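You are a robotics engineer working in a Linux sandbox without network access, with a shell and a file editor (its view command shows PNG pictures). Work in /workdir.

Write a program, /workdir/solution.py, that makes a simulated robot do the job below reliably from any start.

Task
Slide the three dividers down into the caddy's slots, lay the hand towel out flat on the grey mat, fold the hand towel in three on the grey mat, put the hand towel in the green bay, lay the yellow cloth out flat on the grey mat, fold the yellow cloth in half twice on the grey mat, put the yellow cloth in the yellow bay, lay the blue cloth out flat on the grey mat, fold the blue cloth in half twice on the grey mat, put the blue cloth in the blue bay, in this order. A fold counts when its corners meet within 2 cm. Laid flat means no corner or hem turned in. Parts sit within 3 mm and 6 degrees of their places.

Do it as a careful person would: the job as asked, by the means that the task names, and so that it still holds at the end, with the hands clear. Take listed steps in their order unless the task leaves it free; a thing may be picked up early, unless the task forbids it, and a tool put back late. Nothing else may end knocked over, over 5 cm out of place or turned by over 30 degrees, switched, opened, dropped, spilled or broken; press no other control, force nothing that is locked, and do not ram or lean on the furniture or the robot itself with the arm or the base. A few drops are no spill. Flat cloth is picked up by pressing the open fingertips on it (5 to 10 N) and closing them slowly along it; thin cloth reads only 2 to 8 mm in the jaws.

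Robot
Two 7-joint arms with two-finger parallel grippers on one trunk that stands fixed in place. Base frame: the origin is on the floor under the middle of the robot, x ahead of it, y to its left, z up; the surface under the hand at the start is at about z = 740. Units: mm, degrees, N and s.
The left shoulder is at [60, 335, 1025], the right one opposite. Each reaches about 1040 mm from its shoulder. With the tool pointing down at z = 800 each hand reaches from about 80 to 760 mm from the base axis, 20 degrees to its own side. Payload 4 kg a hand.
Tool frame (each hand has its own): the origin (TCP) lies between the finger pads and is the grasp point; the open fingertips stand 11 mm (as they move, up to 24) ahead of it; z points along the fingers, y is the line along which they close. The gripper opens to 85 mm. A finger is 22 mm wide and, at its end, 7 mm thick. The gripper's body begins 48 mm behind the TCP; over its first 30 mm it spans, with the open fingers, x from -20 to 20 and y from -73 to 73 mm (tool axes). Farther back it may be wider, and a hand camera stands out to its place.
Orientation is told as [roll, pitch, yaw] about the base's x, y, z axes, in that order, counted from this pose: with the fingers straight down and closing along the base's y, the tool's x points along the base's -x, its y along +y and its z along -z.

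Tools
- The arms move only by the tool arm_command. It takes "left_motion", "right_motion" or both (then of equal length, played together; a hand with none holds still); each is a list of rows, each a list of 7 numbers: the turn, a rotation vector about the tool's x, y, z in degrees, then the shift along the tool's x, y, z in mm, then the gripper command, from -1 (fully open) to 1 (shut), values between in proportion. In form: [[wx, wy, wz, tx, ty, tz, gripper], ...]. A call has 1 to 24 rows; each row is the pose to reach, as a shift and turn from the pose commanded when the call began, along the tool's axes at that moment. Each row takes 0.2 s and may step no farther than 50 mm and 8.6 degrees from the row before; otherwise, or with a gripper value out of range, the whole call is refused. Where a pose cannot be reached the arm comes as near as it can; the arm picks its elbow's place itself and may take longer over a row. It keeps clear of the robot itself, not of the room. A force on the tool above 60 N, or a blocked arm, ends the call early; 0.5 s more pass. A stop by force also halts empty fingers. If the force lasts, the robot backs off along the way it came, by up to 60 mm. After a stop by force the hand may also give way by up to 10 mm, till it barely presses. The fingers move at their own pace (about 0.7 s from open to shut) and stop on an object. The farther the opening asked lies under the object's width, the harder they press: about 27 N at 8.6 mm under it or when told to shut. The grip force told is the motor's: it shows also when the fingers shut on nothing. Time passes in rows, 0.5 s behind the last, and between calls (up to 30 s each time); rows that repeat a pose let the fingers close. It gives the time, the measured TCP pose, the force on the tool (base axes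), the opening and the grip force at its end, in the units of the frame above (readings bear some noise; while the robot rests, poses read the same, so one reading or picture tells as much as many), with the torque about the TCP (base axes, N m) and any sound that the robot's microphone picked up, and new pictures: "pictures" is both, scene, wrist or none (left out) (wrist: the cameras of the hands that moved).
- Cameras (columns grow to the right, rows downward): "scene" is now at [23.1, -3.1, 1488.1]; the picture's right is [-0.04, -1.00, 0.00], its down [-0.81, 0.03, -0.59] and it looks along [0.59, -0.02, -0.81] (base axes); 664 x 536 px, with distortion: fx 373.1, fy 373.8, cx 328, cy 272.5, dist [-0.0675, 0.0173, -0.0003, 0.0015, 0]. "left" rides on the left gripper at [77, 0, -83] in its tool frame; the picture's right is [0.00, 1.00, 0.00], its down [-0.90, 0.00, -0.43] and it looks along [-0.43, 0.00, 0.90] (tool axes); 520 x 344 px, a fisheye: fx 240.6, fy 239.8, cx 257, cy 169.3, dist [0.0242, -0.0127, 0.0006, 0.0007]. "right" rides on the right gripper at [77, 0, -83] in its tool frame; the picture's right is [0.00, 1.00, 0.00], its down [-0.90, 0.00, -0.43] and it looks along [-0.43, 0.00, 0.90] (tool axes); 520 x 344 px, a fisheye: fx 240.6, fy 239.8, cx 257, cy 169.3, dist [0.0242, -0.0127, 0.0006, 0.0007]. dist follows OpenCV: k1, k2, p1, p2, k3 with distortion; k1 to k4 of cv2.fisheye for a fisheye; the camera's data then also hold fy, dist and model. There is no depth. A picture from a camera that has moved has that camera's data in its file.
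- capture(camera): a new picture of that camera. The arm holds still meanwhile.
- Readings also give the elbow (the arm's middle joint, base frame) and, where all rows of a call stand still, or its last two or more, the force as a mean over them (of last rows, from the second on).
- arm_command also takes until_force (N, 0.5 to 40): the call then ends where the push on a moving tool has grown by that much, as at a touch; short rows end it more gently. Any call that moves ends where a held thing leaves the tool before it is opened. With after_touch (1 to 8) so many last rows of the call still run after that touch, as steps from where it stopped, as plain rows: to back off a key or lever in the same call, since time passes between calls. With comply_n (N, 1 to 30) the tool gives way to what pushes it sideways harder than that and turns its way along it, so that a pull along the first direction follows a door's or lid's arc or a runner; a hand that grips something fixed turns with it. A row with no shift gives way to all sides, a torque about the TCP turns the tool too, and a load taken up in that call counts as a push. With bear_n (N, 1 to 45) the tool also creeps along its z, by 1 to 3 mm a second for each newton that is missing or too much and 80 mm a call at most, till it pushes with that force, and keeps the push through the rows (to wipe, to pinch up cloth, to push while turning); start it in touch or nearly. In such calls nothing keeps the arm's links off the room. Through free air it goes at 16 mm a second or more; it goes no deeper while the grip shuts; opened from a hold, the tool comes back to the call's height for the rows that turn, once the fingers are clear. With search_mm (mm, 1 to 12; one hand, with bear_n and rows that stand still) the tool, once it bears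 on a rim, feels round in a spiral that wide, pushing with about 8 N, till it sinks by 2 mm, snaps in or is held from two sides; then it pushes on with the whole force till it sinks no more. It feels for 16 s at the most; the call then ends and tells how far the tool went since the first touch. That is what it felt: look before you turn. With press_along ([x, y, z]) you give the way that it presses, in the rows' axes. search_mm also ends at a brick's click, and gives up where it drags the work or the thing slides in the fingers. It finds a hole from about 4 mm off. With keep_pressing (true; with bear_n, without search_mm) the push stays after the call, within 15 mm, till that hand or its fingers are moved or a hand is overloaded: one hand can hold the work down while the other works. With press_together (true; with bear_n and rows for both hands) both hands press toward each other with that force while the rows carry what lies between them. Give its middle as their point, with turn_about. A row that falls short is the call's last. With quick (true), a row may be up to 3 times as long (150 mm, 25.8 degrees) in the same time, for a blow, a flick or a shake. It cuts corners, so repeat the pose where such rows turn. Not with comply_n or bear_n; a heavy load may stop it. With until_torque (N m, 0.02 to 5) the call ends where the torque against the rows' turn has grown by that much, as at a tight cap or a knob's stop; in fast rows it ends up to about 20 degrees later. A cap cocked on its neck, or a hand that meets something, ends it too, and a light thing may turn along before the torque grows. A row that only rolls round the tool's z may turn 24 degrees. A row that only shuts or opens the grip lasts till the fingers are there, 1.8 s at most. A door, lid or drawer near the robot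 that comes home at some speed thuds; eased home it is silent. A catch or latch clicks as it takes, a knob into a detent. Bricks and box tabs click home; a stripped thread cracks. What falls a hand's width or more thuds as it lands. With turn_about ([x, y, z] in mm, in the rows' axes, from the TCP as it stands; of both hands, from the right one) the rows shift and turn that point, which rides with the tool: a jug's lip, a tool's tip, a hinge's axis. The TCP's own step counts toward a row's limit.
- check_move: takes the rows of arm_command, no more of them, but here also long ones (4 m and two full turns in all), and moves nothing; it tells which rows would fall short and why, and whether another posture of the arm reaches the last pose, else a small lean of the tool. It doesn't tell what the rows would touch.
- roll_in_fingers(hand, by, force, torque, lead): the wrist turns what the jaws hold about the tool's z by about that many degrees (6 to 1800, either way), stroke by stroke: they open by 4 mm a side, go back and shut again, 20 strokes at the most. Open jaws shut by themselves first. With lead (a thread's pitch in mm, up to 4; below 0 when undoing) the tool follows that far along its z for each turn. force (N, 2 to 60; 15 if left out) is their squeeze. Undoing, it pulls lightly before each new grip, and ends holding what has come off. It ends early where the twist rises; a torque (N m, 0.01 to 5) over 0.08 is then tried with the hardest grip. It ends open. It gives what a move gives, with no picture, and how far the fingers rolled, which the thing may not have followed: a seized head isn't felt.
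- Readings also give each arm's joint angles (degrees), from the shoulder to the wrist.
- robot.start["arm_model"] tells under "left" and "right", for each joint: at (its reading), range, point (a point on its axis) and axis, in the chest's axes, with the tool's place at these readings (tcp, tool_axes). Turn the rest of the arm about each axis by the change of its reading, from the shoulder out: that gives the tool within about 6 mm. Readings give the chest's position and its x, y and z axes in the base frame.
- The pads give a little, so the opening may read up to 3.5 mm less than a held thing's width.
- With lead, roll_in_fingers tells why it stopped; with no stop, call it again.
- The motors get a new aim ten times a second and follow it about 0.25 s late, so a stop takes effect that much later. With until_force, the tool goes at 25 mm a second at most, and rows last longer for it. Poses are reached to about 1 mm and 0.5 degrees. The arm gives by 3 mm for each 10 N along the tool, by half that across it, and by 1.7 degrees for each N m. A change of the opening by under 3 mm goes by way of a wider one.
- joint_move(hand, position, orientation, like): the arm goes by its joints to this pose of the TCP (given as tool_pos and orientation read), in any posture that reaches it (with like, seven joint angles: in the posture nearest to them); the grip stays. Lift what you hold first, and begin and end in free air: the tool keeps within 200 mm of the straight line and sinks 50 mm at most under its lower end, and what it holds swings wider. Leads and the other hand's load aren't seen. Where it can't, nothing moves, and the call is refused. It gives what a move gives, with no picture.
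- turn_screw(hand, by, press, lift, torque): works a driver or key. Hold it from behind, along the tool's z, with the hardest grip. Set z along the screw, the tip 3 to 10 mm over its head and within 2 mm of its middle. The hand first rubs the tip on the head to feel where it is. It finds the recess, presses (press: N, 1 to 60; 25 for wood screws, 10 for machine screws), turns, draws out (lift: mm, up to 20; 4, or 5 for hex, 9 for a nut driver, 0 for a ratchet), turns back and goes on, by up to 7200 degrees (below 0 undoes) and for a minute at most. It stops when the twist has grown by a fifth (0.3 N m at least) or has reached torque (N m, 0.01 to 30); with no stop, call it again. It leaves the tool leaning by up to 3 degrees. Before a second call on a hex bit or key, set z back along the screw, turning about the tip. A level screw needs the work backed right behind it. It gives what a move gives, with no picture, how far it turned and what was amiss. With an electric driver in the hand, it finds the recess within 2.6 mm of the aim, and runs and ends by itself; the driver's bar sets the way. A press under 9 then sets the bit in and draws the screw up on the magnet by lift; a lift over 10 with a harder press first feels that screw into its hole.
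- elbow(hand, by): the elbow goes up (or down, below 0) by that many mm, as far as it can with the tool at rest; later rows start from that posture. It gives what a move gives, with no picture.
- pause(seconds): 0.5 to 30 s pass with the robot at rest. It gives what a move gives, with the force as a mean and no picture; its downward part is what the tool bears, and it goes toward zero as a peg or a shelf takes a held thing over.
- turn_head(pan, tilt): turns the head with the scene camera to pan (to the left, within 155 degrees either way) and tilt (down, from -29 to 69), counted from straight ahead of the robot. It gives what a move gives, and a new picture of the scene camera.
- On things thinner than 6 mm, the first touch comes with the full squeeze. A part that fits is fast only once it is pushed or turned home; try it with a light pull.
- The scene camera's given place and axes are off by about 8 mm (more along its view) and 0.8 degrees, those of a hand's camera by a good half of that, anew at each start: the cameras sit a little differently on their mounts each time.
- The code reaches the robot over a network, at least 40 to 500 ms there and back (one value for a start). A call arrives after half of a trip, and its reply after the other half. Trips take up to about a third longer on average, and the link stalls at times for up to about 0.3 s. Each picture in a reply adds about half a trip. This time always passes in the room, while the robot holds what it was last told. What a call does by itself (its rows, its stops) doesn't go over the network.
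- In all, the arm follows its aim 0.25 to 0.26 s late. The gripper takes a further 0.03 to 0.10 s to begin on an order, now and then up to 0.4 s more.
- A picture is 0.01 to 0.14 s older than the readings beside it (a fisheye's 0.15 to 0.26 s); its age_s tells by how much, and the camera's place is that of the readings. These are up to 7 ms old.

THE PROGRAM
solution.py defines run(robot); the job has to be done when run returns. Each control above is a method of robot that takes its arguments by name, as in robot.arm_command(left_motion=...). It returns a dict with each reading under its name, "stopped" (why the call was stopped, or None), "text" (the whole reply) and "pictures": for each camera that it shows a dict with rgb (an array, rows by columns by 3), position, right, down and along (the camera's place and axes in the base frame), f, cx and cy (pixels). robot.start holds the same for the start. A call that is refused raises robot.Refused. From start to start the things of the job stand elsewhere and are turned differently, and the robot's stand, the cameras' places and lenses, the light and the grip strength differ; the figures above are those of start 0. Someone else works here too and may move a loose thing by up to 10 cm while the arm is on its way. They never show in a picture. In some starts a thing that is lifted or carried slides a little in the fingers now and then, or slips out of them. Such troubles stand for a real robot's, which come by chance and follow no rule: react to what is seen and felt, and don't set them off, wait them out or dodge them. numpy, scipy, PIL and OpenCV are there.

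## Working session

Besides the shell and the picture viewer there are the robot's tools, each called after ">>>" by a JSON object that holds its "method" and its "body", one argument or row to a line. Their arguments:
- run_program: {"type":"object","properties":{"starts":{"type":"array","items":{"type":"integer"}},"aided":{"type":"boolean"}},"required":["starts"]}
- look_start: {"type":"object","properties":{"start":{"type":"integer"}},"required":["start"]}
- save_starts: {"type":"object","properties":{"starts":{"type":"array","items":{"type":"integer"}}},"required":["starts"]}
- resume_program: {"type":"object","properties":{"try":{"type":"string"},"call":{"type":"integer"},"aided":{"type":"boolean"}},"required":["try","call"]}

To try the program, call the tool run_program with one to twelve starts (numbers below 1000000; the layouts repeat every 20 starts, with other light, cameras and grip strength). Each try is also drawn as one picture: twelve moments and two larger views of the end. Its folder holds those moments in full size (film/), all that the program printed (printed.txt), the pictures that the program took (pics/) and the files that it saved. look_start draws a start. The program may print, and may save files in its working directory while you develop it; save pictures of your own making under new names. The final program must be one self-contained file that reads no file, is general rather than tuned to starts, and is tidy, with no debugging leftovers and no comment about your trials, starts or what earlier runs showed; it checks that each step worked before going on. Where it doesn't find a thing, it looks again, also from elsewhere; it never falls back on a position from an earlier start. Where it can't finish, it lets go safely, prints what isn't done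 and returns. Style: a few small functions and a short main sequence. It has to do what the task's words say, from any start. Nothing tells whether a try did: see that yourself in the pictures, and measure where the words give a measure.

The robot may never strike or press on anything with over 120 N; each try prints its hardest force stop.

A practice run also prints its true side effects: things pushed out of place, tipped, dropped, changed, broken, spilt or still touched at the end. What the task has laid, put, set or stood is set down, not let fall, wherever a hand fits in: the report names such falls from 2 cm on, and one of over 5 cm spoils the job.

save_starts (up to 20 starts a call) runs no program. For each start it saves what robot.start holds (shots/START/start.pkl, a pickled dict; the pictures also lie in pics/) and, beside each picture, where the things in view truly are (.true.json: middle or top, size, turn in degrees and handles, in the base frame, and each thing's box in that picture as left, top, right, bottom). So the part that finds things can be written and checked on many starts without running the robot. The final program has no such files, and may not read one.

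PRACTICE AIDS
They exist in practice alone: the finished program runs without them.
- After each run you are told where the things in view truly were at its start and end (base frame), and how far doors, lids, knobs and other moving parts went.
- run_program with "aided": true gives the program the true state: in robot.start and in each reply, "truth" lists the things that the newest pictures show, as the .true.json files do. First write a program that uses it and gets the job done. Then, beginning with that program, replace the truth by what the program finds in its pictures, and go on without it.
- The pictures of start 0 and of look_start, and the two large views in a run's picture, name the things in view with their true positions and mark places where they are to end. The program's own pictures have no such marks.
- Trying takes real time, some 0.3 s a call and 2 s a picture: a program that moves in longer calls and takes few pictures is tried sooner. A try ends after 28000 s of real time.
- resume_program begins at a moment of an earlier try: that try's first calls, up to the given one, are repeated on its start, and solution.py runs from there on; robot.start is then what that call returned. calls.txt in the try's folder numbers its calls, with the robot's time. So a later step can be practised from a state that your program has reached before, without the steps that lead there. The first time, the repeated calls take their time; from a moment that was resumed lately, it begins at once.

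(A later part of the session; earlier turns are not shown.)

```bash
cd /workdir && cat src/base.py src/vision.py src/rig.py
```

```text
"""Slides three dividers into the caddy, then spreads, folds and stows the hand towel and two cloths.

Lengths are in mm and angles in degrees. A hand's pose is [x, y, z, roll, pitch, yaw], as the robot reads it;
a thing's pose on the table is [x, y, yaw].
"""
from collections import namedtuple
from contextlib import suppress
from itertools import combinations, permutations, product

import cv2
import numpy as np
from scipy import ndimage
from scipy.optimize import least_squares, minimize
from scipy.spatial.transform import Rotation

HANDS = ("left", "right")
SIDE = {"left": 1, "right": -1}
SHOULDER = {"left": np.array([60.0, 335.0, 1025.0]), "right": np.array([60.0, -335.0, 1025.0])}
PARK = {"left": np.array([330.0, 560.0, 1020.0, 0, 0, 130.0]), "right": np.array([380.0, -400.0, 1020.0, 0, 0, -110.0])}
STANDBY = np.array([370.0, -215.0, 965.0, 0, 0, -30.0])        # where the right hand waits while the left one works
UPPER_ARM, FOREARM, WRIST = 421.0, 314.0, 310.0
ARM_SPAN = 718.0                    # the farthest that a wrist is sent from its shoulder
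TIP = 23.0                          # the nearly shut fingertips stand this far ahead of the TCP
OPEN = 85.0
GRIPPER = np.array([(0, 0, 0, 22), (0, 45, -55, 28), (0, -45, -55, 28), (77, 0, -85, 35), (0, 0, -110, 48), (-42, 0, -122, 28),
                    (55, 0, -170, 42), (0, 0, -175, 52), (0, 0, -240, 58)], float)       # balls in the tool's frame
# Balls along the arm: the shares that wrist, elbow and shoulder have in their middles, and their radii.
LIMBS = np.array([(1 - k / 6, k / 6, 0, radius) for k, radius in enumerate((62, 59, 58, 58, 60, 68, 80))]
                 + [(0, k / 4, 1 - k / 4, 70 + 2.5 * k) for k in range(4)])


class Trouble(Exception):
    """A step did not work out."""


# ---------------------------------------------------------------- geometry

def heading(degrees):
    return np.array([np.cos(np.radians(degrees)), np.sin(np.radians(degrees))])


def bearing(vector):
    return np.degrees(np.arctan2(vector[1], vector[0]))


def wrap(degrees, period=360):
    return (degrees + period / 2) % period - period / 2


def length(vectors):
    return np.sqrt(np.square(vectors).sum(-1))


def unit(vector):
    return vector / (length(vector) + 1e-9)


def placed(pose, points):
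    """Plane points, given in the frame of a thing at pose, in the base frame."""
    c, s = heading(pose[2])
    return np.asarray(points, float) @ np.array([[c, s], [-s, c]]) + pose[:2]


def local(pose, points):
    """The inverse of placed."""
    return placed([0, 0, -pose[2]], np.asarray(points, float)[..., :2] - pose[:2])


def box(middle, way, depth, breadth):
    """The corners of a rectangle that is so deep along way."""
    return placed([*middle, way], np.array([(1, 1), (-1, 1), (-1, -1), (1, -1)]) * (depth / 2, breadth / 2))


def at_height(points, z):
    points = np.asarray(points, float)[..., :2]
    return np.concatenate([points, np.broadcast_to(z, points.shape[:-1])[..., None]], -1)


def grid(low, high, cell):
    return np.stack(np.meshgrid(*[np.arange(a, b + cell / 2, cell) for a, b in zip(low, high)], indexing="ij"), -1)


def tool_axes(pose):
    (cr, cp, cy), (sr, sp, sy) = heading(pose[3:]).tolist()
    return np.array([[-cy * cp, cy * sp * sr - sy * cr, -cy * sp * cr - sy * sr],
                     [-sy * cp, sy * sp * sr + cy * cr, -sy * sp * cr + cy * sr],
                     [sp, cp * sr, -cp * cr]])


def shifted(pose, dx=0.0, dy=0.0, dz=0.0):
    return np.asarray(pose, float) + [dx, dy, dz, 0, 0, 0]


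def wind(hand, pose):
    """How far the wrist is wound, 0 to 360: at either end its last joint meets a stop."""
    return (SIDE[hand] * (pose[5] - bearing(pose[:2] - SHOULDER[hand][:2])) + 10) % 360


def winding(hand, before, after):
    """By how much the short turn from one pose to another winds the wrist."""
    swing = wrap(bearing(after[:2] - SHOULDER[hand][:2]) - bearing(before[:2] - SHOULDER[hand][:2]))
    return SIDE[hand] * (wrap(after[5] - before[5]) - swing)


def limbs(hand, pose):
    """Where the wrist and the elbow are, with the elbow up."""
    wrist = pose[:3] - WRIST * tool_axes(pose)[:, 2]
    arm = wrist - SHOULDER[hand]
    span = length(arm)
    cosine = (span ** 2 + UPPER_ARM ** 2 - FOREARM ** 2) / (2 * span * UPPER_ARM)
    slope = np.arcsin(arm[2] / span) + np.arccos(min(cosine, 1))
    return wrist, SHOULDER[hand] + UPPER_ARM * np.array([*np.cos(slope) * unit(arm[:2]), np.sin(slope)])


def strain(hand, pose):
    """0 for a pose that the arm reaches with ease and its elbow up, else about how many mm or degrees are lacking."""
    wrist, elbow = limbs(hand, pose)
    span, bend = length(wrist - SHOULDER[hand]), np.degrees(np.arccos(unit(pose[:3] - wrist) @ unit(wrist - elbow)))
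    ahead = (elbow - SHOULDER[hand])[:2] @ unit((wrist - SHOULDER[hand])[:2])
    return sum(max(lack, 0) for lack in (span - ARM_SPAN, 275 - span, abs(wind(hand, pose) - 183) - 150, bend - 108, (30 - ahead) / 5))


def balls(hand, pose, drift=None):
    """Balls, as rows of middle and radius, that cover a gripper and its arm; larger ones if the elbow's drift isn't known."""
    wrist, elbow = limbs(hand, pose)
    elbow, spare = (elbow, 24) if drift is None else (elbow + drift, 0)
    cover = np.concatenate([GRIPPER, LIMBS[:, :3] @ np.array([(*wrist, 0), (*elbow, spare), (*SHOULDER[hand], 0)])])
    cover[:len(GRIPPER), :3] = pose[:3] + GRIPPER[:, :3] @ tool_axes(pose).T
    cover[len(GRIPPER):, 3] += LIMBS[:, 3]
    return cover


def other(hand):
    return HANDS[hand == "left"]


def overlaps(left, right):
    """How deep each ball of one arm lies in each ball of the other."""
    left, right = left[..., :, None, :], right[..., None, :, :]
    return left[..., 3] + right[..., 3] - length(left[..., :3] - right[..., :3])


# ---------------------------------------------------------------- pictures

AXES = ("right", "down", "along")


class View:
    """A picture with its camera; mount is the camera's error (turn in rad, shift in mm, camera axes)."""

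    def __init__(self, picture, mount=np.zeros(6)):
        self.rgb = picture["rgb"]
        axes = np.column_stack([picture[k] for k in AXES])
        self.axes = axes @ Rotation.from_rotvec(mount[:3]).as_matrix()
        self.origin = np.asarray(picture["position"]) + axes @ mount[3:]
        self.focal = np.array([picture["f"], picture.get("fy", picture["f"])])
        self.centre = np.array([picture["cx"], picture["cy"]])
        self.dist = np.asarray(picture.get("dist", np.zeros(5)), float)
        self.fisheye = picture.get("model") == "fisheye"
        rows, columns = np.indices(self.rgb.shape[:2])
        aside, below = np.abs(columns - self.centre[0]), rows - self.centre[1]
        inside = (np.hypot(aside, below) < 250) & (below < np.where(aside < 62, 140, np.clip(aside - 80, 32, 85)))
        self.clear = np.float32(inside | (not self.fisheye))    # 0 where a hand's open fingers or the lens's rim show

    def project(self, points):
        """Pixels of base-frame points; those behind the camera land far outside the picture."""
        q = (np.asarray(points, float) - self.origin) @ self.axes
        if self.fisheye:
            r = np.hypot(q[..., 0], q[..., 1]) + 1e-9
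            a = np.arctan2(r, q[..., 2])
            bent = a * np.polyval([*self.dist[3::-1], 1], np.minimum(a, 1.4) ** 2)
            flat = q[..., :2] * (bent / r)[..., None]
        else:
            k1, k2, p1, p2, k3 = self.dist
            x, y = np.moveaxis(q[..., :2] / np.maximum(q[..., 2:], 1e-3), -1, 0)
            s = np.minimum(x * x + y * y, 3.0)
            gain = 1 + s * (k1 + s * (k2 + s * k3))
            flat = np.stack([x * gain + 2 * p1 * x * y + p2 * (s + 2 * x * x),
                             y * gain + 2 * p2 * x * y + p1 * (s + 2 * y * y)], -1)
        return np.clip(flat * self.focal + self.centre, -1e4, 1e4)

    def rays(self, pixels):
        flat = ((np.asarray(pixels, float) - self.centre) / self.focal).reshape(-1, 1, 2)
        undo = cv2.fisheye.undistortPoints if self.fisheye else cv2.undistortPoints
        flat = undo(flat, np.eye(3), self.dist).reshape(-1, 2)
        rays = np.column_stack([flat, np.ones(len(flat))]) @ self.axes.T
        return (rays / np.linalg.norm(rays, axis=1, keepdims=True)).reshape(*np.shape(pixels)[:-1], 3)

    def on_level(self, pixels, z):
        rays = self.rays(pixels)
        return self.origin + rays * ((z - self.origin[2]) / rays[..., 2:])

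    def sample(self, image, points, outside=0):
        """The values of image, a picture of this camera, at a grid of base-frame points."""
        pixels = self.project(points).astype(np.float32)
        return cv2.remap(image, pixels[..., 0], pixels[..., 1], cv2.INTER_LINEAR, borderValue=outside)


def tint(rgb, colour):
    """How strongly each pixel has this colour: 0 or less for grey, over 0.2 for a bay or a cloth."""
    r, g, b = np.moveaxis(rgb.astype(np.float32), -1, 0)
    lead = {"green": g - np.maximum(r, b), "blue": np.minimum(b - g, (b - r) / 2),
            "yellow": (np.minimum(r, g) - b - 1.5 * np.abs(r - g)) * 0.8}[colour]
    return lead / (np.maximum(np.maximum(r, g), b) + 8)


def hues(rgb):
    """Each pixel's red and blue against its green, which light and shade leave as they are."""
    logs = np.log(rgb + np.float32(4))
    return logs[..., ::2] - logs[..., 1:2]


def lightness(rgb):
    """Brightness, in which the bays' colours count about as light as the mat."""
    return (rgb * np.float32([1.3, 1.15, 1.0])).max(-1) + 1


def darkness(light, cell):
    """By what share each point of a picture with cells so large is darker than what lies round it."""
    return 1 - light / ndimage.grey_closing(light, int(48 / cell))


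def matches(image, points, pattern, reach, yaws):
    """At each of a grid of points: how well pattern (weights over its own plane) fits the image, and at which yaw."""
    cell = points[1, 0, 0] - points[0, 0, 0]
    rim = np.round(np.asarray(reach) / cell).astype(int)
    padded = cv2.copyMakeBorder(image.astype(np.float32), rim[0], rim[0], rim[1], rim[1], cv2.BORDER_CONSTANT)
    around = grid(-rim * cell, rim * cell, cell)
    scores, turns = np.full(points.shape[:2], -np.inf), np.zeros(points.shape[:2])
    for yaw in yaws:
        weights = pattern(local([0, 0, yaw], around)).astype(np.float32)
        score = cv2.matchTemplate(padded, weights, cv2.TM_CCORR) / weights.clip(0).sum()
        turns[score > scores] = yaw
        scores = np.maximum(scores, score)
    return scores, turns


def peak(points, scores, turns):
    spot = np.unravel_index(scores.argmax(), scores.shape)
    return np.array([*points[spot], turns[spot]]), scores[spot]


def lookup(image, points, spots):
    """The values at spots of an image that lies over a grid of points."""
    index = (np.asarray(spots) - points[0, 0]) / (points[1, 0, 0] - points[0, 0, 0])
    return ndimage.map_coordinates(image, np.moveaxis(index, -1, 0), np.float32, order=1, mode="nearest")


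def fit_box(image, points, pose, half, give=(0, 0)):
    """Refines the pose of a box that is 1 in the image; a half size may change where give is 1.

    Returns the pose, the half sizes and the contrast across the outline.
    """
    def contrast(x):
        border = outline * (half + give * x[3:])
        inner, outer = (lookup(smooth, points, placed(x[:3], border + k * normals)) for k in (-1.3 * cell, 1.3 * cell))
        return np.mean(inner - outer)

    long, short = np.linspace(-0.94, 0.94, 24), np.linspace(-0.6, 0.6, 8)
    outline = np.array([(u, k) for k in (-1, 1) for u in long] + [(k, v) for k in (-1, 1) for v in short])
    normals = np.trunc(outline)
    smooth, cell = ndimage.gaussian_filter(image, 0.9), points[1, 0, 0] - points[0, 0, 0]
    x = np.array([*pose, 0, 0])
    for step in (3.0, 1.0):
        simplex = x + step * np.vstack([np.zeros(5), np.diag([1, 1, 0.6, 1, 1])])
        x = minimize(lambda x: -contrast(x), x, method="Nelder-Mead", options={"initial_simplex": simplex}).x
    return x[:3], half + give * x[3:], contrast(x)


# ---------------------------------------------------------------- the robot

class Arm:
    """An arm's joints, for foreseeing where its elbow goes."""

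    def __init__(self, model, chest):
        self.zero, self.axes, self.tool = np.array(model["at"]), np.array(model["axis"]), np.array(model["tool_axes"]).T
        self.stops = np.transpose(model["range"])
        self.links = np.diff([*model["point"], model["tcp"]], axis=0, prepend=[np.negative(chest)])

    def elbows(self, angles, poses):
        """The elbow's places as the tool goes through these poses with the least turning of the joints."""
        found = []
        for pose in np.repeat(poses, 2, axis=0):
            frames = [np.eye(3)]
            for turn in Rotation.from_rotvec(self.axes * (angles - self.zero)[:, None], degrees=True).as_matrix():
                frames.append(frames[-1] @ turn)
            points = np.einsum("nij,nj->ni", frames, self.links).cumsum(0)
            axes = np.einsum("nij,nj->ni", frames[:-1], self.axes)
            rates = np.vstack([np.cross(axes, points[-1] - points[:-1]).T / 300, axes.T])
            error = [*(pose[:3] - points[-1]) / 300, *Rotation.from_matrix(tool_axes(pose) @ (frames[-1] @ self.tool).T).as_rotvec()]
            change = np.degrees(rates.T @ np.linalg.solve(rates @ rates.T + 2e-3 * np.eye(6), error))
            angles = np.clip(angles + change.clip(-12, 12), *self.stops)
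            found.append(points[3])
        return found[1::2]


def in_steps(paths, speed):
    """Paths of equally many poses, cut into steps that take one row each."""
    steps = [np.diff(path, axis=0) for path in paths]
    counts = np.max([np.maximum(length(s[:, :3]) / (0.2 * speed), length(s[:, 3:]) / 7.0) for s in steps], axis=0)
    marks = np.concatenate([[0], *[i + np.arange(1, n + 1) / n for i, n in enumerate(np.ceil(counts - 0.02).clip(1))]])
    return [np.column_stack([np.interp(marks, range(len(path)), column) for column in path.T]) for path in paths]


def schedule(costs):
    """The cheapest way from the first corner of a table to the last, going on by a row, a column or both; and its cost."""
    best = {(0, 0): (0.0, [(0, 0)])}
    for i, j in list(np.ndindex(costs.shape))[1:]:
        cost, way = min((best[at] for at in ((i - 1, j - 1), (i - 1, j), (i, j - 1)) if at in best), key=lambda b: b[0])
        best[i, j] = cost + costs[i, j], way + [(i, j)]
    return best[costs.shape[0] - 1, costs.shape[1] - 1]


class Rig:
    """The robot, driven by poses in the base frame."""

    def __init__(self, robot):
        self.robot, self.last = robot, robot.start
        self.opening = dict.fromkeys(HANDS, OPEN)
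        self.mounts = {camera: np.zeros(6) for camera in (*HANDS, "scene")}
        self.arms = {hand: Arm(robot.start["arm_model"][hand], robot.start["chest position"]) for hand in HANDS}
        self.seats = {}
        for hand in HANDS:
            picture, pose = robot.start["pictures"][hand], self.pose(hand)
            self.seats[hand] = np.array([picture["position"] - pose[:3], *[picture[k] for k in AXES]]) @ tool_axes(pose)

    def pose(self, hand):
        return np.array([*self.last[hand + "_tool_pos"], *self.last[hand + "_orientation"]], float)

    def width(self, hand):
        return self.last[hand + "_width"]

    def holds(self, hand):
        return self.opening[hand] == 0 and self.width(hand) > 0.7

    def twisted(self, hand):
        """Whether the shoulder has turned over into the posture that leaves its joints little room."""
        first, _, third = np.abs(self.last[hand + "_joint angles"][:3])
        return first > 112 or third > 120

    def force(self, hand):
        return np.array(self.last.get(hand + "_mean force", self.last[hand + "_contact_force"]), float)

    def unwound(self, hand, poses):
        """The hand's pose and then these, with yaws that lead the wrist round the way that is free."""
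        path = np.vstack([self.pose(hand), poses])
        winds = np.array([wind(hand, pose) for pose in path])
        guess = 185 - self.last[hand + "_joint angles"][6]
        winds[0] = guess + wrap(winds[0] - guess)
        for i in range(1, len(path)):
            short = wrap(path[i, 5] - path[i - 1, 5])
            near = winds[i - 1] + SIDE[hand] * short
            winds[i] = near + wrap(winds[i] - near) if abs(short) < 20 else winds[i]
            path[i, 5] = path[i - 1, 5] + short + SIDE[hand] * 360 * round((winds[i] - near) / 360)
        return path

    def move(self, goals, speed=220.0, opening=None, rest=0, **options):
        """Takes the hands together through their poses (one or a list each). Tells why it stopped early, or None."""
        paths = dict(zip(goals, in_steps([self.unwound(hand, poses) for hand, poses in goals.items()], speed)))
        count = len(paths[next(iter(goals))]) - 1
        order = np.arange(1, count + rest + 1).clip(0, count)
        self.opening.update({hand: opening for hand in goals if opening is not None})
        for part in np.array_split(order, -(-len(order) // 24)):
            if self.command({hand: self.rows(hand, path[part]) for hand, path in paths.items()}, **options):
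                break
        return self.last["stopped"]

    def drifts(self, hand, path):
        """How far the elbow will be from its highest place at each pose of a path."""
        elbows = self.arms[hand].elbows(np.array(self.last[hand + "_joint angles"]), path)
        return [elbow - limbs(hand, pose)[1] for pose, elbow in zip(path, elbows)]

    def sweep(self, hand, path):
        """The arm's balls at each pose of a path."""
        return np.array([balls(hand, *step) for step in zip(path, self.drifts(hand, path))])

    def clash(self, goals):
        """How far the arms would run into each other on a move through these poses."""
        paths = dict(zip(goals, in_steps([self.unwound(hand, poses) for hand, poses in goals.items()], 240)))
        depth = overlaps(*[self.sweep(hand, paths.get(hand, [self.pose(hand)])) for hand in HANDS]).max((1, 2))
        return depth.max() - max(depth[0] - 5, 0)

    def route(self, goals):
        """Poses, row by row, that take both hands to their goals past each other; and how near that brings the arms."""
        options = {hand: [] for hand in HANDS}
        for hand, goal in goals.items():
            ends = self.pose(hand), goal
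            asides = [shifted(end, *unit(PARK[hand][:2] - end[:2]) * min(length(PARK[hand][:2] - end[:2]), 160), 30) for end in ends]
            for poses in ([goal], [asides[0], goal], [asides[1], goal], [*asides, goal]):
                path, = in_steps([self.unwound(hand, poses)], 240)
                options[hand].append((path, self.sweep(hand, path)))
        plans = []
        for (left, left_balls), (right, right_balls) in product(*options.values()):
            depth = overlaps(left_balls[:, None], right_balls[None]).max((2, 3))
            cost, way = schedule(1 + ((depth + 25).clip(0) / 12) ** 2)
            i, j = np.transpose(way)
            plans.append((cost, {"left": left[i[1:]], "right": right[j[1:]]}, depth[i, j].max() - max(depth[0, 0], 0)))
            if depth[i, j].max() < -25:
                break
        return min(plans, key=lambda plan: plan[0])[1:]

    def swing(self, hand, pose):
        """Takes a hand through free air to a pose, into the posture with the elbow up, which plain moves drift away from."""
        like = [-SIDE[hand] * bearing(pose[:2] - SHOULDER[hand][:2]) - 10, 35, -12, 85, 5, 60, 185 - wind(hand, pose)]
        try:
            self.last = self.robot.joint_move(hand=hand, position=pose[:3].tolist(), orientation=wrap(pose[3:]).tolist(),
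                                              like=list(map(float, like)))
        except self.robot.Refused:
            self.move({hand: pose})

    def rows(self, hand, poses):
        """Rows for arm_command; if the arm lags far behind the first pose, the gap is closed bit by bit."""
        now = self.pose(hand)
        axes, rows = tool_axes(now), []
        for pose in np.asarray(poses):
            turn = Rotation.from_matrix(axes.T @ tool_axes(pose)).as_rotvec(degrees=True)
            row = np.concatenate([turn, (pose[:3] - now[:3]) @ axes])
            before = rows[-1] if rows else np.zeros(6)
            step = row - before
            rows.append(before + step / max(1.0, length(step[:3]) / 8.4, length(step[3:]) / 49.0))
        return [[*map(float, row), grip_command(self.opening[hand])] for row in rows]

    def command(self, rows, **options):
        try:
            self.last = self.robot.arm_command(**{hand + "_motion": r for hand, r in rows.items()}, **options)
        except self.robot.Refused as refusal:
            raise Trouble(f"a move was refused: {refusal}") from None
        return self.last["stopped"]

    def grip(self, hands, opening, rows=2, follow=None, **options):
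        """Moves the fingers to an opening over so many rows; follow may give a hand's pose for each opening on the way."""
        motions = {}
        for hand in hands:
            gaps = np.linspace(self.opening[hand], opening, rows + 1)[[*range(1, rows + 1), -1]]
            moves = self.rows(hand, [follow(hand, gap) for gap in gaps]) if follow else [[0.0] * 7] * len(gaps)
            motions[hand] = [[*move[:6], grip_command(gap)] for move, gap in zip(moves, gaps)]
            self.opening[hand] = opening
        return self.command(motions, **options)

    def settle(self, *hands):
        """Brings an elbow that has drifted aside back up."""
        for hand in hands:
            drift = limbs(hand, self.pose(hand))[1] - self.last[hand + "_elbow"]
            if length(drift) > 70:
                with suppress(self.robot.Refused):
                    self.last = self.robot.elbow(hand=hand, by=float(np.clip(drift[2] + 5, 5, 200)))

    def picture(self, camera):
        """A new picture; a hand's camera is placed by the hand's own reading, so that seeing and moving agree."""
        picture = dict(self.robot.capture(camera=camera)["pictures"][camera])
        if camera in HANDS:
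            pose = self.pose(camera)
            seat = self.seats[camera] @ tool_axes(pose).T
            picture.update(zip(AXES, seat[1:]), position=pose[:3] + seat[0])
        return picture

    def look(self, camera):
        return View(self.picture(camera), self.mounts[camera])

    def head_views(self):
        """Views of the head's camera: straight ahead, to both sides, and ahead again."""
        for turn in (None, (25, 50), (-25, 50), (0, 54)):
            if turn or abs(self.last["head pan, tilt"][0]) > 12:
                pan, tilt = turn or (0, 54)
                self.last = self.robot.turn_head(pan=pan, tilt=tilt)
            yield self.look("scene")

    def viewpoint(self, hand, eye, yaw, pitch=0.0):
        """The hand's pose that has its camera at eye."""
        pose = np.array([0, 0, 0, 0, pitch, yaw], float)
        pose[:3] = eye - tool_axes(pose) @ self.seats[hand][0]
        return pose

    def overlook(self, hand, point, height, yaw, pitch=0.0, aim=16.0):
        """The hand's pose that has its camera so high over a point, which it sees aim degrees off the fingers' line."""
        back = height * np.tan(np.radians(aim - pitch)) * heading(yaw)
        return self.viewpoint(hand, point + np.array([*-back, height]), yaw, pitch)

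    def travel(self, goals, clear, **options):
        """Moves the hands by way of the height clear, or higher."""
        routes = {}
        for hand, goal in goals.items():
            now = self.pose(hand)
            routes[hand] = [shifted(now, dz=max(clear - now[2], 0)), shifted(goal, dz=max(clear - goal[2], 0)), goal]
        return self.move(routes, **options)


def grip_command(opening):
    return float(np.clip(1 - 2 * opening / OPEN, -1, 1))
```

```bash
cd /workdir && cat src/caddy.py src/sight.py
```

```text
# ---------------------------------------------------------------- the caddy

# In the caddy's own frame: each bay's middle and half sizes, and the middles of the slots.
BAYS = {"green": ((89.0, 0.0), (74.0, 177.0)), "yellow": ((-76.0, -90.0), (87.0, 87.0)),
        "blue": ((-76.0, 90.0), (87.0, 87.0))}
SLOTS = ((13.0, -91.0), (-77.6, 0.0), (13.0, 91.0))
CADDY_HALF = np.array([167.0, 181.0])
POST = np.array([13.0, 0.0])
FLOOR, RIM = 4.0, 34.0              # heights over the mat
# Views for calibration: the camera's place (outward from the shoulder, aside, up) and the wrist's turn.
SURVEY_VIEWS = ((-150, 0, 210, 45), (-50, -140, 170, 100), (0, 0, 230, 150), (90, 0, 190, 200), (-50, 140, 170, 270))
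TABLE = grid((100, -800), (1100, 800), 5.0)


def rough_caddy(view, z):
    """The caddy's pose from the pattern of its bays, and the share of that pattern that is seen."""
    top = view.sample(view.rgb, at_height(TABLE, z))
    return peak(TABLE, *matches(np.dstack([tint(top, colour) > 0.17 for colour in BAYS]), TABLE,
                                lambda p: np.dstack([(np.abs(p - mid) < half).all(-1) for mid, half in BAYS.values()]),
                                (250, 250), range(-180, 180, 4)))


def bay_edges(view, pose, z, span):
    """The bays' edges in a picture: points in the caddy's frame, their outward normals, the pixels where they show."""
    found = []
    eye, steps, light = local(pose, view.origin), np.linspace(-span, span, 41), view.rgb.max(2)
    for colour, (mid, half) in BAYS.items():
        strength = tint(view.rgb, colour)
        for axis, sign in ((0, 1), (0, -1), (1, 1), (1, -1)):
            normal = np.eye(2)[axis] * sign
            along = np.arange(14 - half[1 - axis], half[1 - axis] - 13, 8.0)
            points = mid + normal * half[axis] + np.outer(along, np.eye(2)[1 - axis])
            if CADDY_HALF[axis] - 8 < points[0] @ normal < eye @ normal:
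                continue
            points, facing = points[length(points - POST) > 25], (points[0] - eye) @ normal > 25
            lines = at_height(placed(pose, points[:, None] + steps[:, None] * normal), z)
            for point, line, row, lit in zip(points, view.project(lines), view.sample(strength, lines, np.nan),
                                             view.sample(light, lines)):
                dim, coloured = lit.min() < 0.55 * lit[0], row[:5].mean() > 0.17
                row = row * lit if dim else row
                level = row[:5].mean()
                if coloured and np.isfinite(row).all() and row[-3:].min() < level / 3 < row[0] / 2 and (facing or not dim):
                    k = np.argmax(row < level / 2)
                    share = (row[k - 1] - level / 2) / (row[k - 1] - row[k])
                    found.append((point, normal, line[k - 1] + share * (line[k] - line[k - 1])))
    return [np.array(column) for column in zip(*found)]


def fit_caddy(pictures, pose, z, mount, calibrate=False, spans=(22, 8, 4), doubt=6.0):
    """The caddy's pose from one camera's pictures, with that camera's mount; the pose is None if they don't fit."""
    def unpack(x):
        return x[:3], x[4:] if calibrate else mount

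    def misfit(x):
        pose, mount = unpack(x)
        errors = [mount / ([0.02] * 3 + [12.0] * 3), [x[3] + 0.4], (pose - start) * [1, 1, 3] / doubt]
        for picture, (points, normals, pixels) in edges:
            view = View(picture, mount)
            seen = view.on_level(pixels, z)
            gaps = ((local(pose, seen) - points) * normals).sum(1)
            errors.append(gaps * view.focal[0] / length(seen - view.origin) - x[3])
        return np.concatenate(errors)

    start, x = pose, np.concatenate([pose, [0.0], mount if calibrate else []])
    for span in spans:
        edges = [(p, bay_edges(View(p, unpack(x)[1]), x[:3], z, span)) for p in pictures]
        edges = [(picture, found) for picture, found in edges if found]
        fit = least_squares(misfit, x, loss="soft_l1", f_scale=0.4, x_scale="jac", max_nfev=25)
        x = fit.x
    near = np.abs(fit.fun[10:]) < 0.8
    sound = edges and near.mean() > 0.5 and np.abs(np.vstack([found[1] for _, found in edges]))[near].sum(0).min() >= 6
    return unpack(x) if sound else (None, mount)


def bare_mat(view, z, caddy):
    """Which points of TABLE show nothing but the mat, which is the plain grey surface round the caddy."""
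    top = cv2.GaussianBlur(view.sample(view.rgb, at_height(TABLE, z)).astype(np.float32), (0, 0), 0.7)
    hue, beyond = hues(top), (np.abs(local(caddy, TABLE)) - CADDY_HALF).max(-1)
    plain = (ndimage.gaussian_gradient_magnitude(np.log(top[..., 1] + 4), 0.7) < 0.035) & (beyond > 0)
    near = plain & (beyond > 30) & (beyond < 250) & (length(hue) < 0.25) & (top.max(-1) > 70)
    return largest(plain & (length(hue - np.median(hue[near], axis=0)) < 0.08))


def largest(mask):
    labels, count = ndimage.label(mask)
    return labels == np.bincount(labels[mask]).argmax() if count else mask


class Room:
    """What is known of the workplace."""

    def __init__(self, rig):
        self.rig = rig
        self.mat = 740.0
        self.caddy = None
        self.sure = False           # whether a hand's camera has confirmed the caddy's pose
        self.free = None            # where on TABLE the mat shows
        self.blocked = np.zeros(TABLE.shape[:2], bool)      # where the cloth in hand has no room
        self.gaps = None            # how far each point of TABLE is from a blocked one
        self.filled = []            # the slots that have their dividers
        self.let_go = np.zeros(2)   # where cloth was last let go
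        self.chance = np.random.default_rng(0)      # varies the choice of holds, so that a bad one is not tried for ever

    def park(self, *hands):
        """Lifts the hands clear, and only then opens them and takes them out of the head camera's way."""
        rig = self.rig
        for hand in hands:
            for _ in range(3):
                now = rig.pose(hand)
                if length(now[:3] - PARK[hand][:3]) < 10 and not rig.twisted(hand):
                    break
                clear = shifted(now, dz=max(self.mat + 150 - now[2], 0))
                if now[2] < self.mat + 140 and rig.move({hand: clear}):
                    continue
                if rig.opening[hand] < OPEN:
                    rig.grip([hand], OPEN, rows=1)
                rig.swing(hand, PARK[hand])

    def reach(self, poses, opening=None):
        """Takes the hands through free air to these poses; a hand that has none gets out of the other's way."""
        rig, goals = self.rig, {**PARK, **poses}
        if "right" not in poses and goals["left"][1] > 60:
            goals["right"] = STANDBY
        for attempt in range(4):
            self.park(*[hand for hand in HANDS if rig.twisted(hand) and not rig.holds(hand)])
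            low = [hand for hand in HANDS if rig.pose(hand)[2] < self.mat + 90]
            if low:
                rig.move({hand: shifted(rig.pose(hand), dz=self.mat + 110 - rig.pose(hand)[2]) for hand in low})
            paths, depth = rig.route(goals)
            if depth > 8 and attempt == 0:
                self.park(*[hand for hand in HANDS if not rig.holds(hand)])
            elif depth > 12:
                raise Trouble("the arms are in each other's way")
            elif rig.move(paths, 245, opening, rest=1):
                if "left the tool" not in rig.last["stopped"]:
                    break
            elif attempt or not any(map(rig.twisted, poses)):
                return rig.settle(*HANDS)
        raise Trouble("a hand was stopped on its way")

    def find_caddy(self):
        """Finds the caddy with the head's camera, turning the head if need be."""
        for view in self.rig.head_views():
            pose, share = rough_caddy(view, self.mat + FLOOR)
            if share > 0.45:
                self.caddy = pose
                return
        raise Trouble("the caddy is not to be seen")

    def sight_caddy(self, hand):
        """Corrects the caddy's pose by a picture from a hand's camera, and gives that view."""
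        picture = self.rig.picture(hand)
        pose, mount = fit_caddy([picture], self.caddy, self.mat + FLOOR, self.rig.mounts[hand])
        self.sure = pose is not None
        if not self.sure:
            raise Trouble("the caddy is not where it was")
        self.caddy = pose
        return View(picture, mount)

    def walls(self):
        """Points all along the caddy's walls and the dividers that are home."""
        rim = box((0, 0), 0, *2 * CADDY_HALF)
        ends = [*zip(rim, np.roll(rim, 1, 0)), *[(POST, 2 * np.array(slot) - POST) for slot in self.filled]]
        return placed(self.caddy, np.vstack([np.linspace(*pair, 40) for pair in ends]))

    def map_mat(self, view, hidden=False):
        """Notes where the mat is free, its faint printed lines included. What lies under a cloth is as it was."""
        bare = bare_mat(view, self.mat, self.caddy)
        self.free = bare | ~ndimage.binary_opening(~bare, np.ones((3, 3)), border_value=1)
        self.blocked = np.where(hidden, self.blocked, ~self.free) | (np.abs(local(self.caddy, TABLE)) < CADDY_HALF + 3).all(-1)
        self.gaps = 5 * ndimage.distance_transform_edt(~self.blocked)

    def intrusions(self, cover):
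        """How deep each of these balls lies in the mat or in what stands on it."""
        over = cover[:, 2] - self.mat
        return cover[:, 3] - np.minimum(over, np.hypot(lookup(self.gaps, TABLE, cover[:, :2]), (over - RIM - 4).clip(0)))

    def on_mat(self, points, margin=0):
        """Which points lie within the outline of the free mat and the caddy, or a margin beyond it."""
        known = self.free | (np.abs(local(self.caddy, TABLE)) < CADDY_HALF).all(-1)
        hull = cv2.fillConvexPoly(np.zeros(known.shape, np.float32), cv2.convexHull(cv2.findNonZero(np.uint8(known))), 1)
        return lookup(np.float32(5 * ndimage.distance_transform_edt(hull == 0) <= margin), TABLE, points) > 0.5

    def free_spot(self, half, wish):
        """The middle, nearest to wish, of an upright box of free mat; where there is none, of the freest box."""
        size = 2 * np.round(np.asarray(half) / 5).astype(int) + 1
        taken = ndimage.uniform_filter(np.float32(self.blocked), size, mode="constant", cval=1) * size.prod()
        cost = 20 * np.maximum(taken - 2, 0) + length(TABLE - wish)
        return TABLE[np.unravel_index(cost.argmin(), cost.shape)]

    def feel_floor(self, hand):
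        """Learns the mat's height by touching the floor of the green bay."""
        spot = placed(self.caddy, BAYS["green"][0])
        above = np.array([*spot, self.mat + 70, 0, 0, bearing(spot - SHOULDER[hand][:2]) + SIDE[hand] * 70])
        self.rig.travel({hand: above}, self.mat + 130, opening=0)
        if not self.rig.move({hand: shifted(above, dz=-80)}, speed=20, until_force=3):
            raise Trouble("the caddy's floor was not felt")
        self.mat = self.rig.pose(hand)[2] + 0.3 * self.rig.force(hand)[2] - TIP - FLOOR
        self.rig.move({hand: above}, opening=OPEN)

    def calibrate(self, hand):
        """Learns how a hand's camera sits on its mount from several views of the caddy."""
        rig, pictures = self.rig, []
        away = bearing(self.caddy[:2] - SHOULDER[hand][:2])
        for out, aside, height, turn in SURVEY_VIEWS:
            eye = at_height(placed([*self.caddy[:2], away], (out, aside * SIDE[hand])), self.mat + height)
            rig.move({hand: rig.viewpoint(hand, eye, away + SIDE[hand] * turn)}, opening=OPEN, rest=1)
            pictures.append(rig.picture(hand))
        pose, rig.mounts[hand] = fit_caddy(pictures, self.caddy, self.mat + FLOOR, rig.mounts[hand], True, (30, 12, 6, 4))
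        self.sure = pose is not None
        if self.sure:
            self.caddy = pose
        return self.sure

    def survey(self):
        """Finds the caddy and the mat's height, and calibrates the hands' cameras on the caddy."""
        self.park(*HANDS)
        self.find_caddy()
        self.map_mat(self.rig.look("scene"))
        self.feel_floor("right")
        for hand in ("right", "left"):
            for _ in range(3):
                done = self.calibrate(hand)
                self.park(hand)
                if done:
                    break
                self.find_caddy()
            else:
                raise Trouble(f"the {hand} camera could not be calibrated")
        self.calibrate_head()

    def calibrate_head(self):
        rig = self.rig
        rig.mounts["scene"] = fit_caddy([rig.picture("scene")], self.caddy, self.mat + FLOOR, np.zeros(6), True, (30, 12, 6), 0.05)[1]


# ---------------------------------------------------------------- seeing cloth

SIZES = {"green": np.array([346.0, 246.0]), "yellow": np.array([245.0, 245.0]), "blue": np.array([245.0, 245.0])}
HUES = {"green": (-0.475, -0.38), "yellow": (0.215, -0.87), "blue": (-0.415, 0.43)}     # against the mat's
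Corner = namedtuple("Corner", "tip at score")


class Outline:
    """A cloth's outline on the mat, counter-clockwise in steps of 1 mm, with the shading inside it."""

    def __init__(self, mask, points, top):
        self.mask, self.grid = mask, points
        self.shade = ndimage.gaussian_filter(np.log(top[..., 1] + 4.0), 1.0)
        cell = points[1, 0, 0] - points[0, 0, 0]
        self.depth = cell * ndimage.distance_transform_edt(mask)
        rim = max(cv2.findContours(np.uint8(mask), cv2.RETR_EXTERNAL, cv2.CHAIN_APPROX_NONE)[0], key=len)[:, 0, ::-1]
        rim = ndimage.gaussian_filter1d(points[0, 0] + cell * rim, 1.2, axis=0, mode="wrap")
        rim = np.vstack([rim, rim[:1]])
        rim = rim if cv2.contourArea(np.float32(rim), True) > 0 else rim[::-1]
        run = np.concatenate([[0], length(np.diff(rim, axis=0)).cumsum()])
        self.rim = np.column_stack([np.interp(np.arange(run[-1]), run, column) for column in rim.T])
        self.area = mask.sum() * cell ** 2
        self.middle = points[mask].mean(0)

    def stretch(self, first, last):
        return self.rim.take(range(first, last + 1) if first < last else range(first, last - 1, -1), 0, mode="wrap")

    def nearest(self, point):
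        return self.rim[length(self.rim - point).argmin()]

    def edge(self, at):
        """A point of the outline and the way that is outward there."""
        piece = self.stretch(at - 10, at + 10)
        return piece[10], bearing(piece[-1] - piece[0]) - 90

    def bow(self, first, last):
        """How far a stretch of the outline strays from a straight line."""
        piece = self.stretch(first, last)
        return np.abs(local([*piece[0], bearing(piece[-1] - piece[0])], piece)[:, 1]).max()

    def corners(self):
        """The outline's tips, those first that look most like the cloth's own corners."""
        ahead, behind = np.roll(self.rim, -18, 0) - self.rim, self.rim - np.roll(self.rim, 18, 0)
        turns = wrap(bearing(ahead.T) - bearing(behind.T))
        tips = np.flatnonzero((turns == ndimage.maximum_filter1d(turns, 31, mode="wrap")) & (turns > min(35, turns.max() - 1)))
        return sorted((Corner(self.rim[at], at, self.cornerness(at)) for at in tips), key=lambda corner: -corner.score)

    def cornerness(self, at):
        """A cloth's own corner is sharp, square, straight-edged and evenly lit; a fold's is seldom all of that."""
        arms = [self.stretch(at + 5 * k, at + 34 * k) for k in (-1, 1)]
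        ways = [unit(arm[15:].mean(0) - arm[:15].mean(0)) for arm in arms]
        normals = np.array([(-way[1], way[0]) for way in ways])
        bent = max(np.std(arm @ normal) for arm, normal in zip(arms, normals))
        tip = np.linalg.lstsq(normals, [arm.mean(0) @ normal for arm, normal in zip(arms, normals)], rcond=None)[0]
        blunt = length(self.stretch(at - 10, at + 10) - tip).min()
        angle = np.degrees(np.arccos(np.clip(ways[0] @ ways[1], -1, 1)))
        near = self.shade[(self.depth > 4) & (length(self.grid - self.rim[at]) < 55)]
        uneven = np.ptp(np.percentile(near, (2, 98))) if near.size else 1.0
        shape = np.exp(-((angle - 90) / 16) ** 2 - (bent / 0.9) ** 2 - (max(blunt - 2, 0) / 2.5) ** 2)
        return shape * (0.4 + 0.6 * np.exp(-(uneven / 0.17) ** 2))

    def figure(self, way):
        """The corners of the four-sided figure that fits best: rear left, rear right, front right, front left along way."""
        middle, _, turn = cv2.minAreaRect(np.float32(self.rim))
        lines = []
        for outward in way + wrap(turn - way, 90) + np.array([90, 180, 270, 0]):
            out, along = local([*middle, outward], self.rim).T
            side = (out / out.max() > np.abs(along) / along.max()) & (np.abs(along) < 0.88 * along.max())
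            slope, offset = np.polyfit(along[side], out[side], 1) if side.sum() > 9 else (0, out.max())
            normal = placed([0, 0, outward], (1, -slope))
            lines.append([*normal, -offset - normal @ middle])
        crossings = np.cross(lines, np.roll(lines, -1, 0))
        return crossings[:, :2] / crossings[:, 2:]

    def sides(self):
        """The lengths of the figure's sides, along y and along x in turn."""
        figure = self.figure(90)
        return length(figure - np.roll(figure, 1, 0))

    def misfit(self):
        """How far the outline and the figure's border lie apart at the most."""
        figure = self.figure(90)
        border = np.linspace(figure, np.roll(figure, 1, 0), 120).reshape(-1, 1, 2)
        gaps = length(border - self.rim)
        return max(gaps.min(0).max(), gaps.min(1).max())


def likeness(room, view, colour):
    """For each pixel: 0 if it has the mat's hue, 1 if it has this cloth's, under a half for all else."""
    hue, table = hues(view.rgb), at_height(TABLE, room.mat)
    mat = np.median(view.sample(hue, table)[room.free & (view.sample(view.clear, table) > 0.9)], axis=0)
    along, across = np.moveaxis(local([*mat, bearing(HUES[colour])], hue) / length(HUES[colour]), -1, 0)
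    return np.float32(along - 1.5 * np.maximum(np.abs(across) - 0.15, 0)) * view.clear


def trace(room, view, colour, points, rise=3.0):
    """The outline of the cloth of this colour, outside the caddy, on a grid of points so high over the mat; or None."""
    level = at_height(points, room.mat + rise)
    like = view.sample(likeness(room, view, colour), level)
    outside = (np.abs(local(room.caddy, points)) > CADDY_HALF + 4).any(-1) & room.on_mat(points, 60)
    core = largest(ndimage.binary_opening((like > 0.7) & outside, iterations=2))
    mask = ndimage.binary_fill_holes(largest((like > 0.48) & ndimage.binary_dilation(core, iterations=5) & outside))
    if mask.mean() * np.ptp(points, axis=(0, 1)).prod() > 2500:
        return Outline(mask, points, view.sample(view.rgb, level))


def spot_cloth(room, colour):
    """A cloth's outline as the head's camera sees it, with the hands out of the way."""
    room.reach(PARK, OPEN)
    for view in room.rig.head_views():
        outline = trace(room, view, colour, TABLE)
        if outline:
            room.map_mat(view, ndimage.binary_dilation(outline.mask, iterations=5))
            return outline
    raise Trouble(f"the {colour} cloth is not to be seen")


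def hover(room, rim, margin, lowest=320):
    """Takes the nearer hand's camera to where it sees all within a margin of these points from above. Gives the hand."""
    rig = room.rig
    hand = min(HANDS, key=lambda h: length(rim.mean(0) - SHOULDER[h][:2]))
    poses = []
    for yaw, pitch in product(range(0, 360, 15), (0, 10, 20)):
        low, high = np.percentile(local([0, 0, yaw], rim), (0, 100), axis=0)
        middle, half = placed([0, 0, yaw], (low + high) / 2), (high - low) / 2 + margin
        poses.append(rig.overlook(hand, at_height(middle, room.mat), max(2.25 * half[0], 1.3 * half[1], lowest), yaw, pitch, 9))
    room.reach({hand: min(poses, key=lambda p: 10 * strain(hand, p) + p[2] + 2 * abs(p[4] - 10)
                          + 0.5 * abs(wind(hand, p) - 200) + 0.3 * abs(wind(hand, p) - wind(hand, rig.pose(hand))))}, OPEN)
    return hand


def view_cloth(room, colour, rim=None, lowest=320):
    """A cloth's outline as a hand's camera sees it; rim is where it should be, if that is known."""
    for margin in (30, 50, 70, 90):
        rim = spot_cloth(room, colour).rim if rim is None else rim
        view, points = room.rig.look(hover(room, rim, margin, lowest)), grid(rim.min(0) - 130, rim.max(0) + 130, 1.0)
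        outline = trace(room, view, colour, points)
        rim = outline and outline.rim
        if outline and not outline.mask[[0, -1]].any() and not outline.mask[:, [0, -1]].any():
            if view.sample(cv2.erode(view.clear, np.ones((7, 7)), borderValue=0), at_height(rim, room.mat + 3)[None]).min() > 0.5:
                layers, layer = min(SIZES[colour].prod() / outline.area, 4), 1.5 if colour != "green" and outline.misfit() < 15 else 3
                return trace(room, view, colour, points, layers * layer) or outline
    raise Trouble(f"the {colour} cloth is not to be seen whole")


def view_bay(room, colour):
    """A view from above into a bay, which also corrects the caddy's pose."""
    if not room.sure:
        room.reach(PARK, OPEN)
        room.find_caddy()
    middle, half = BAYS[colour]
    return room.sight_caddy(hover(room, box(placed(room.caddy, middle), room.caddy[2], *np.multiply(half, 2)), 40))
```

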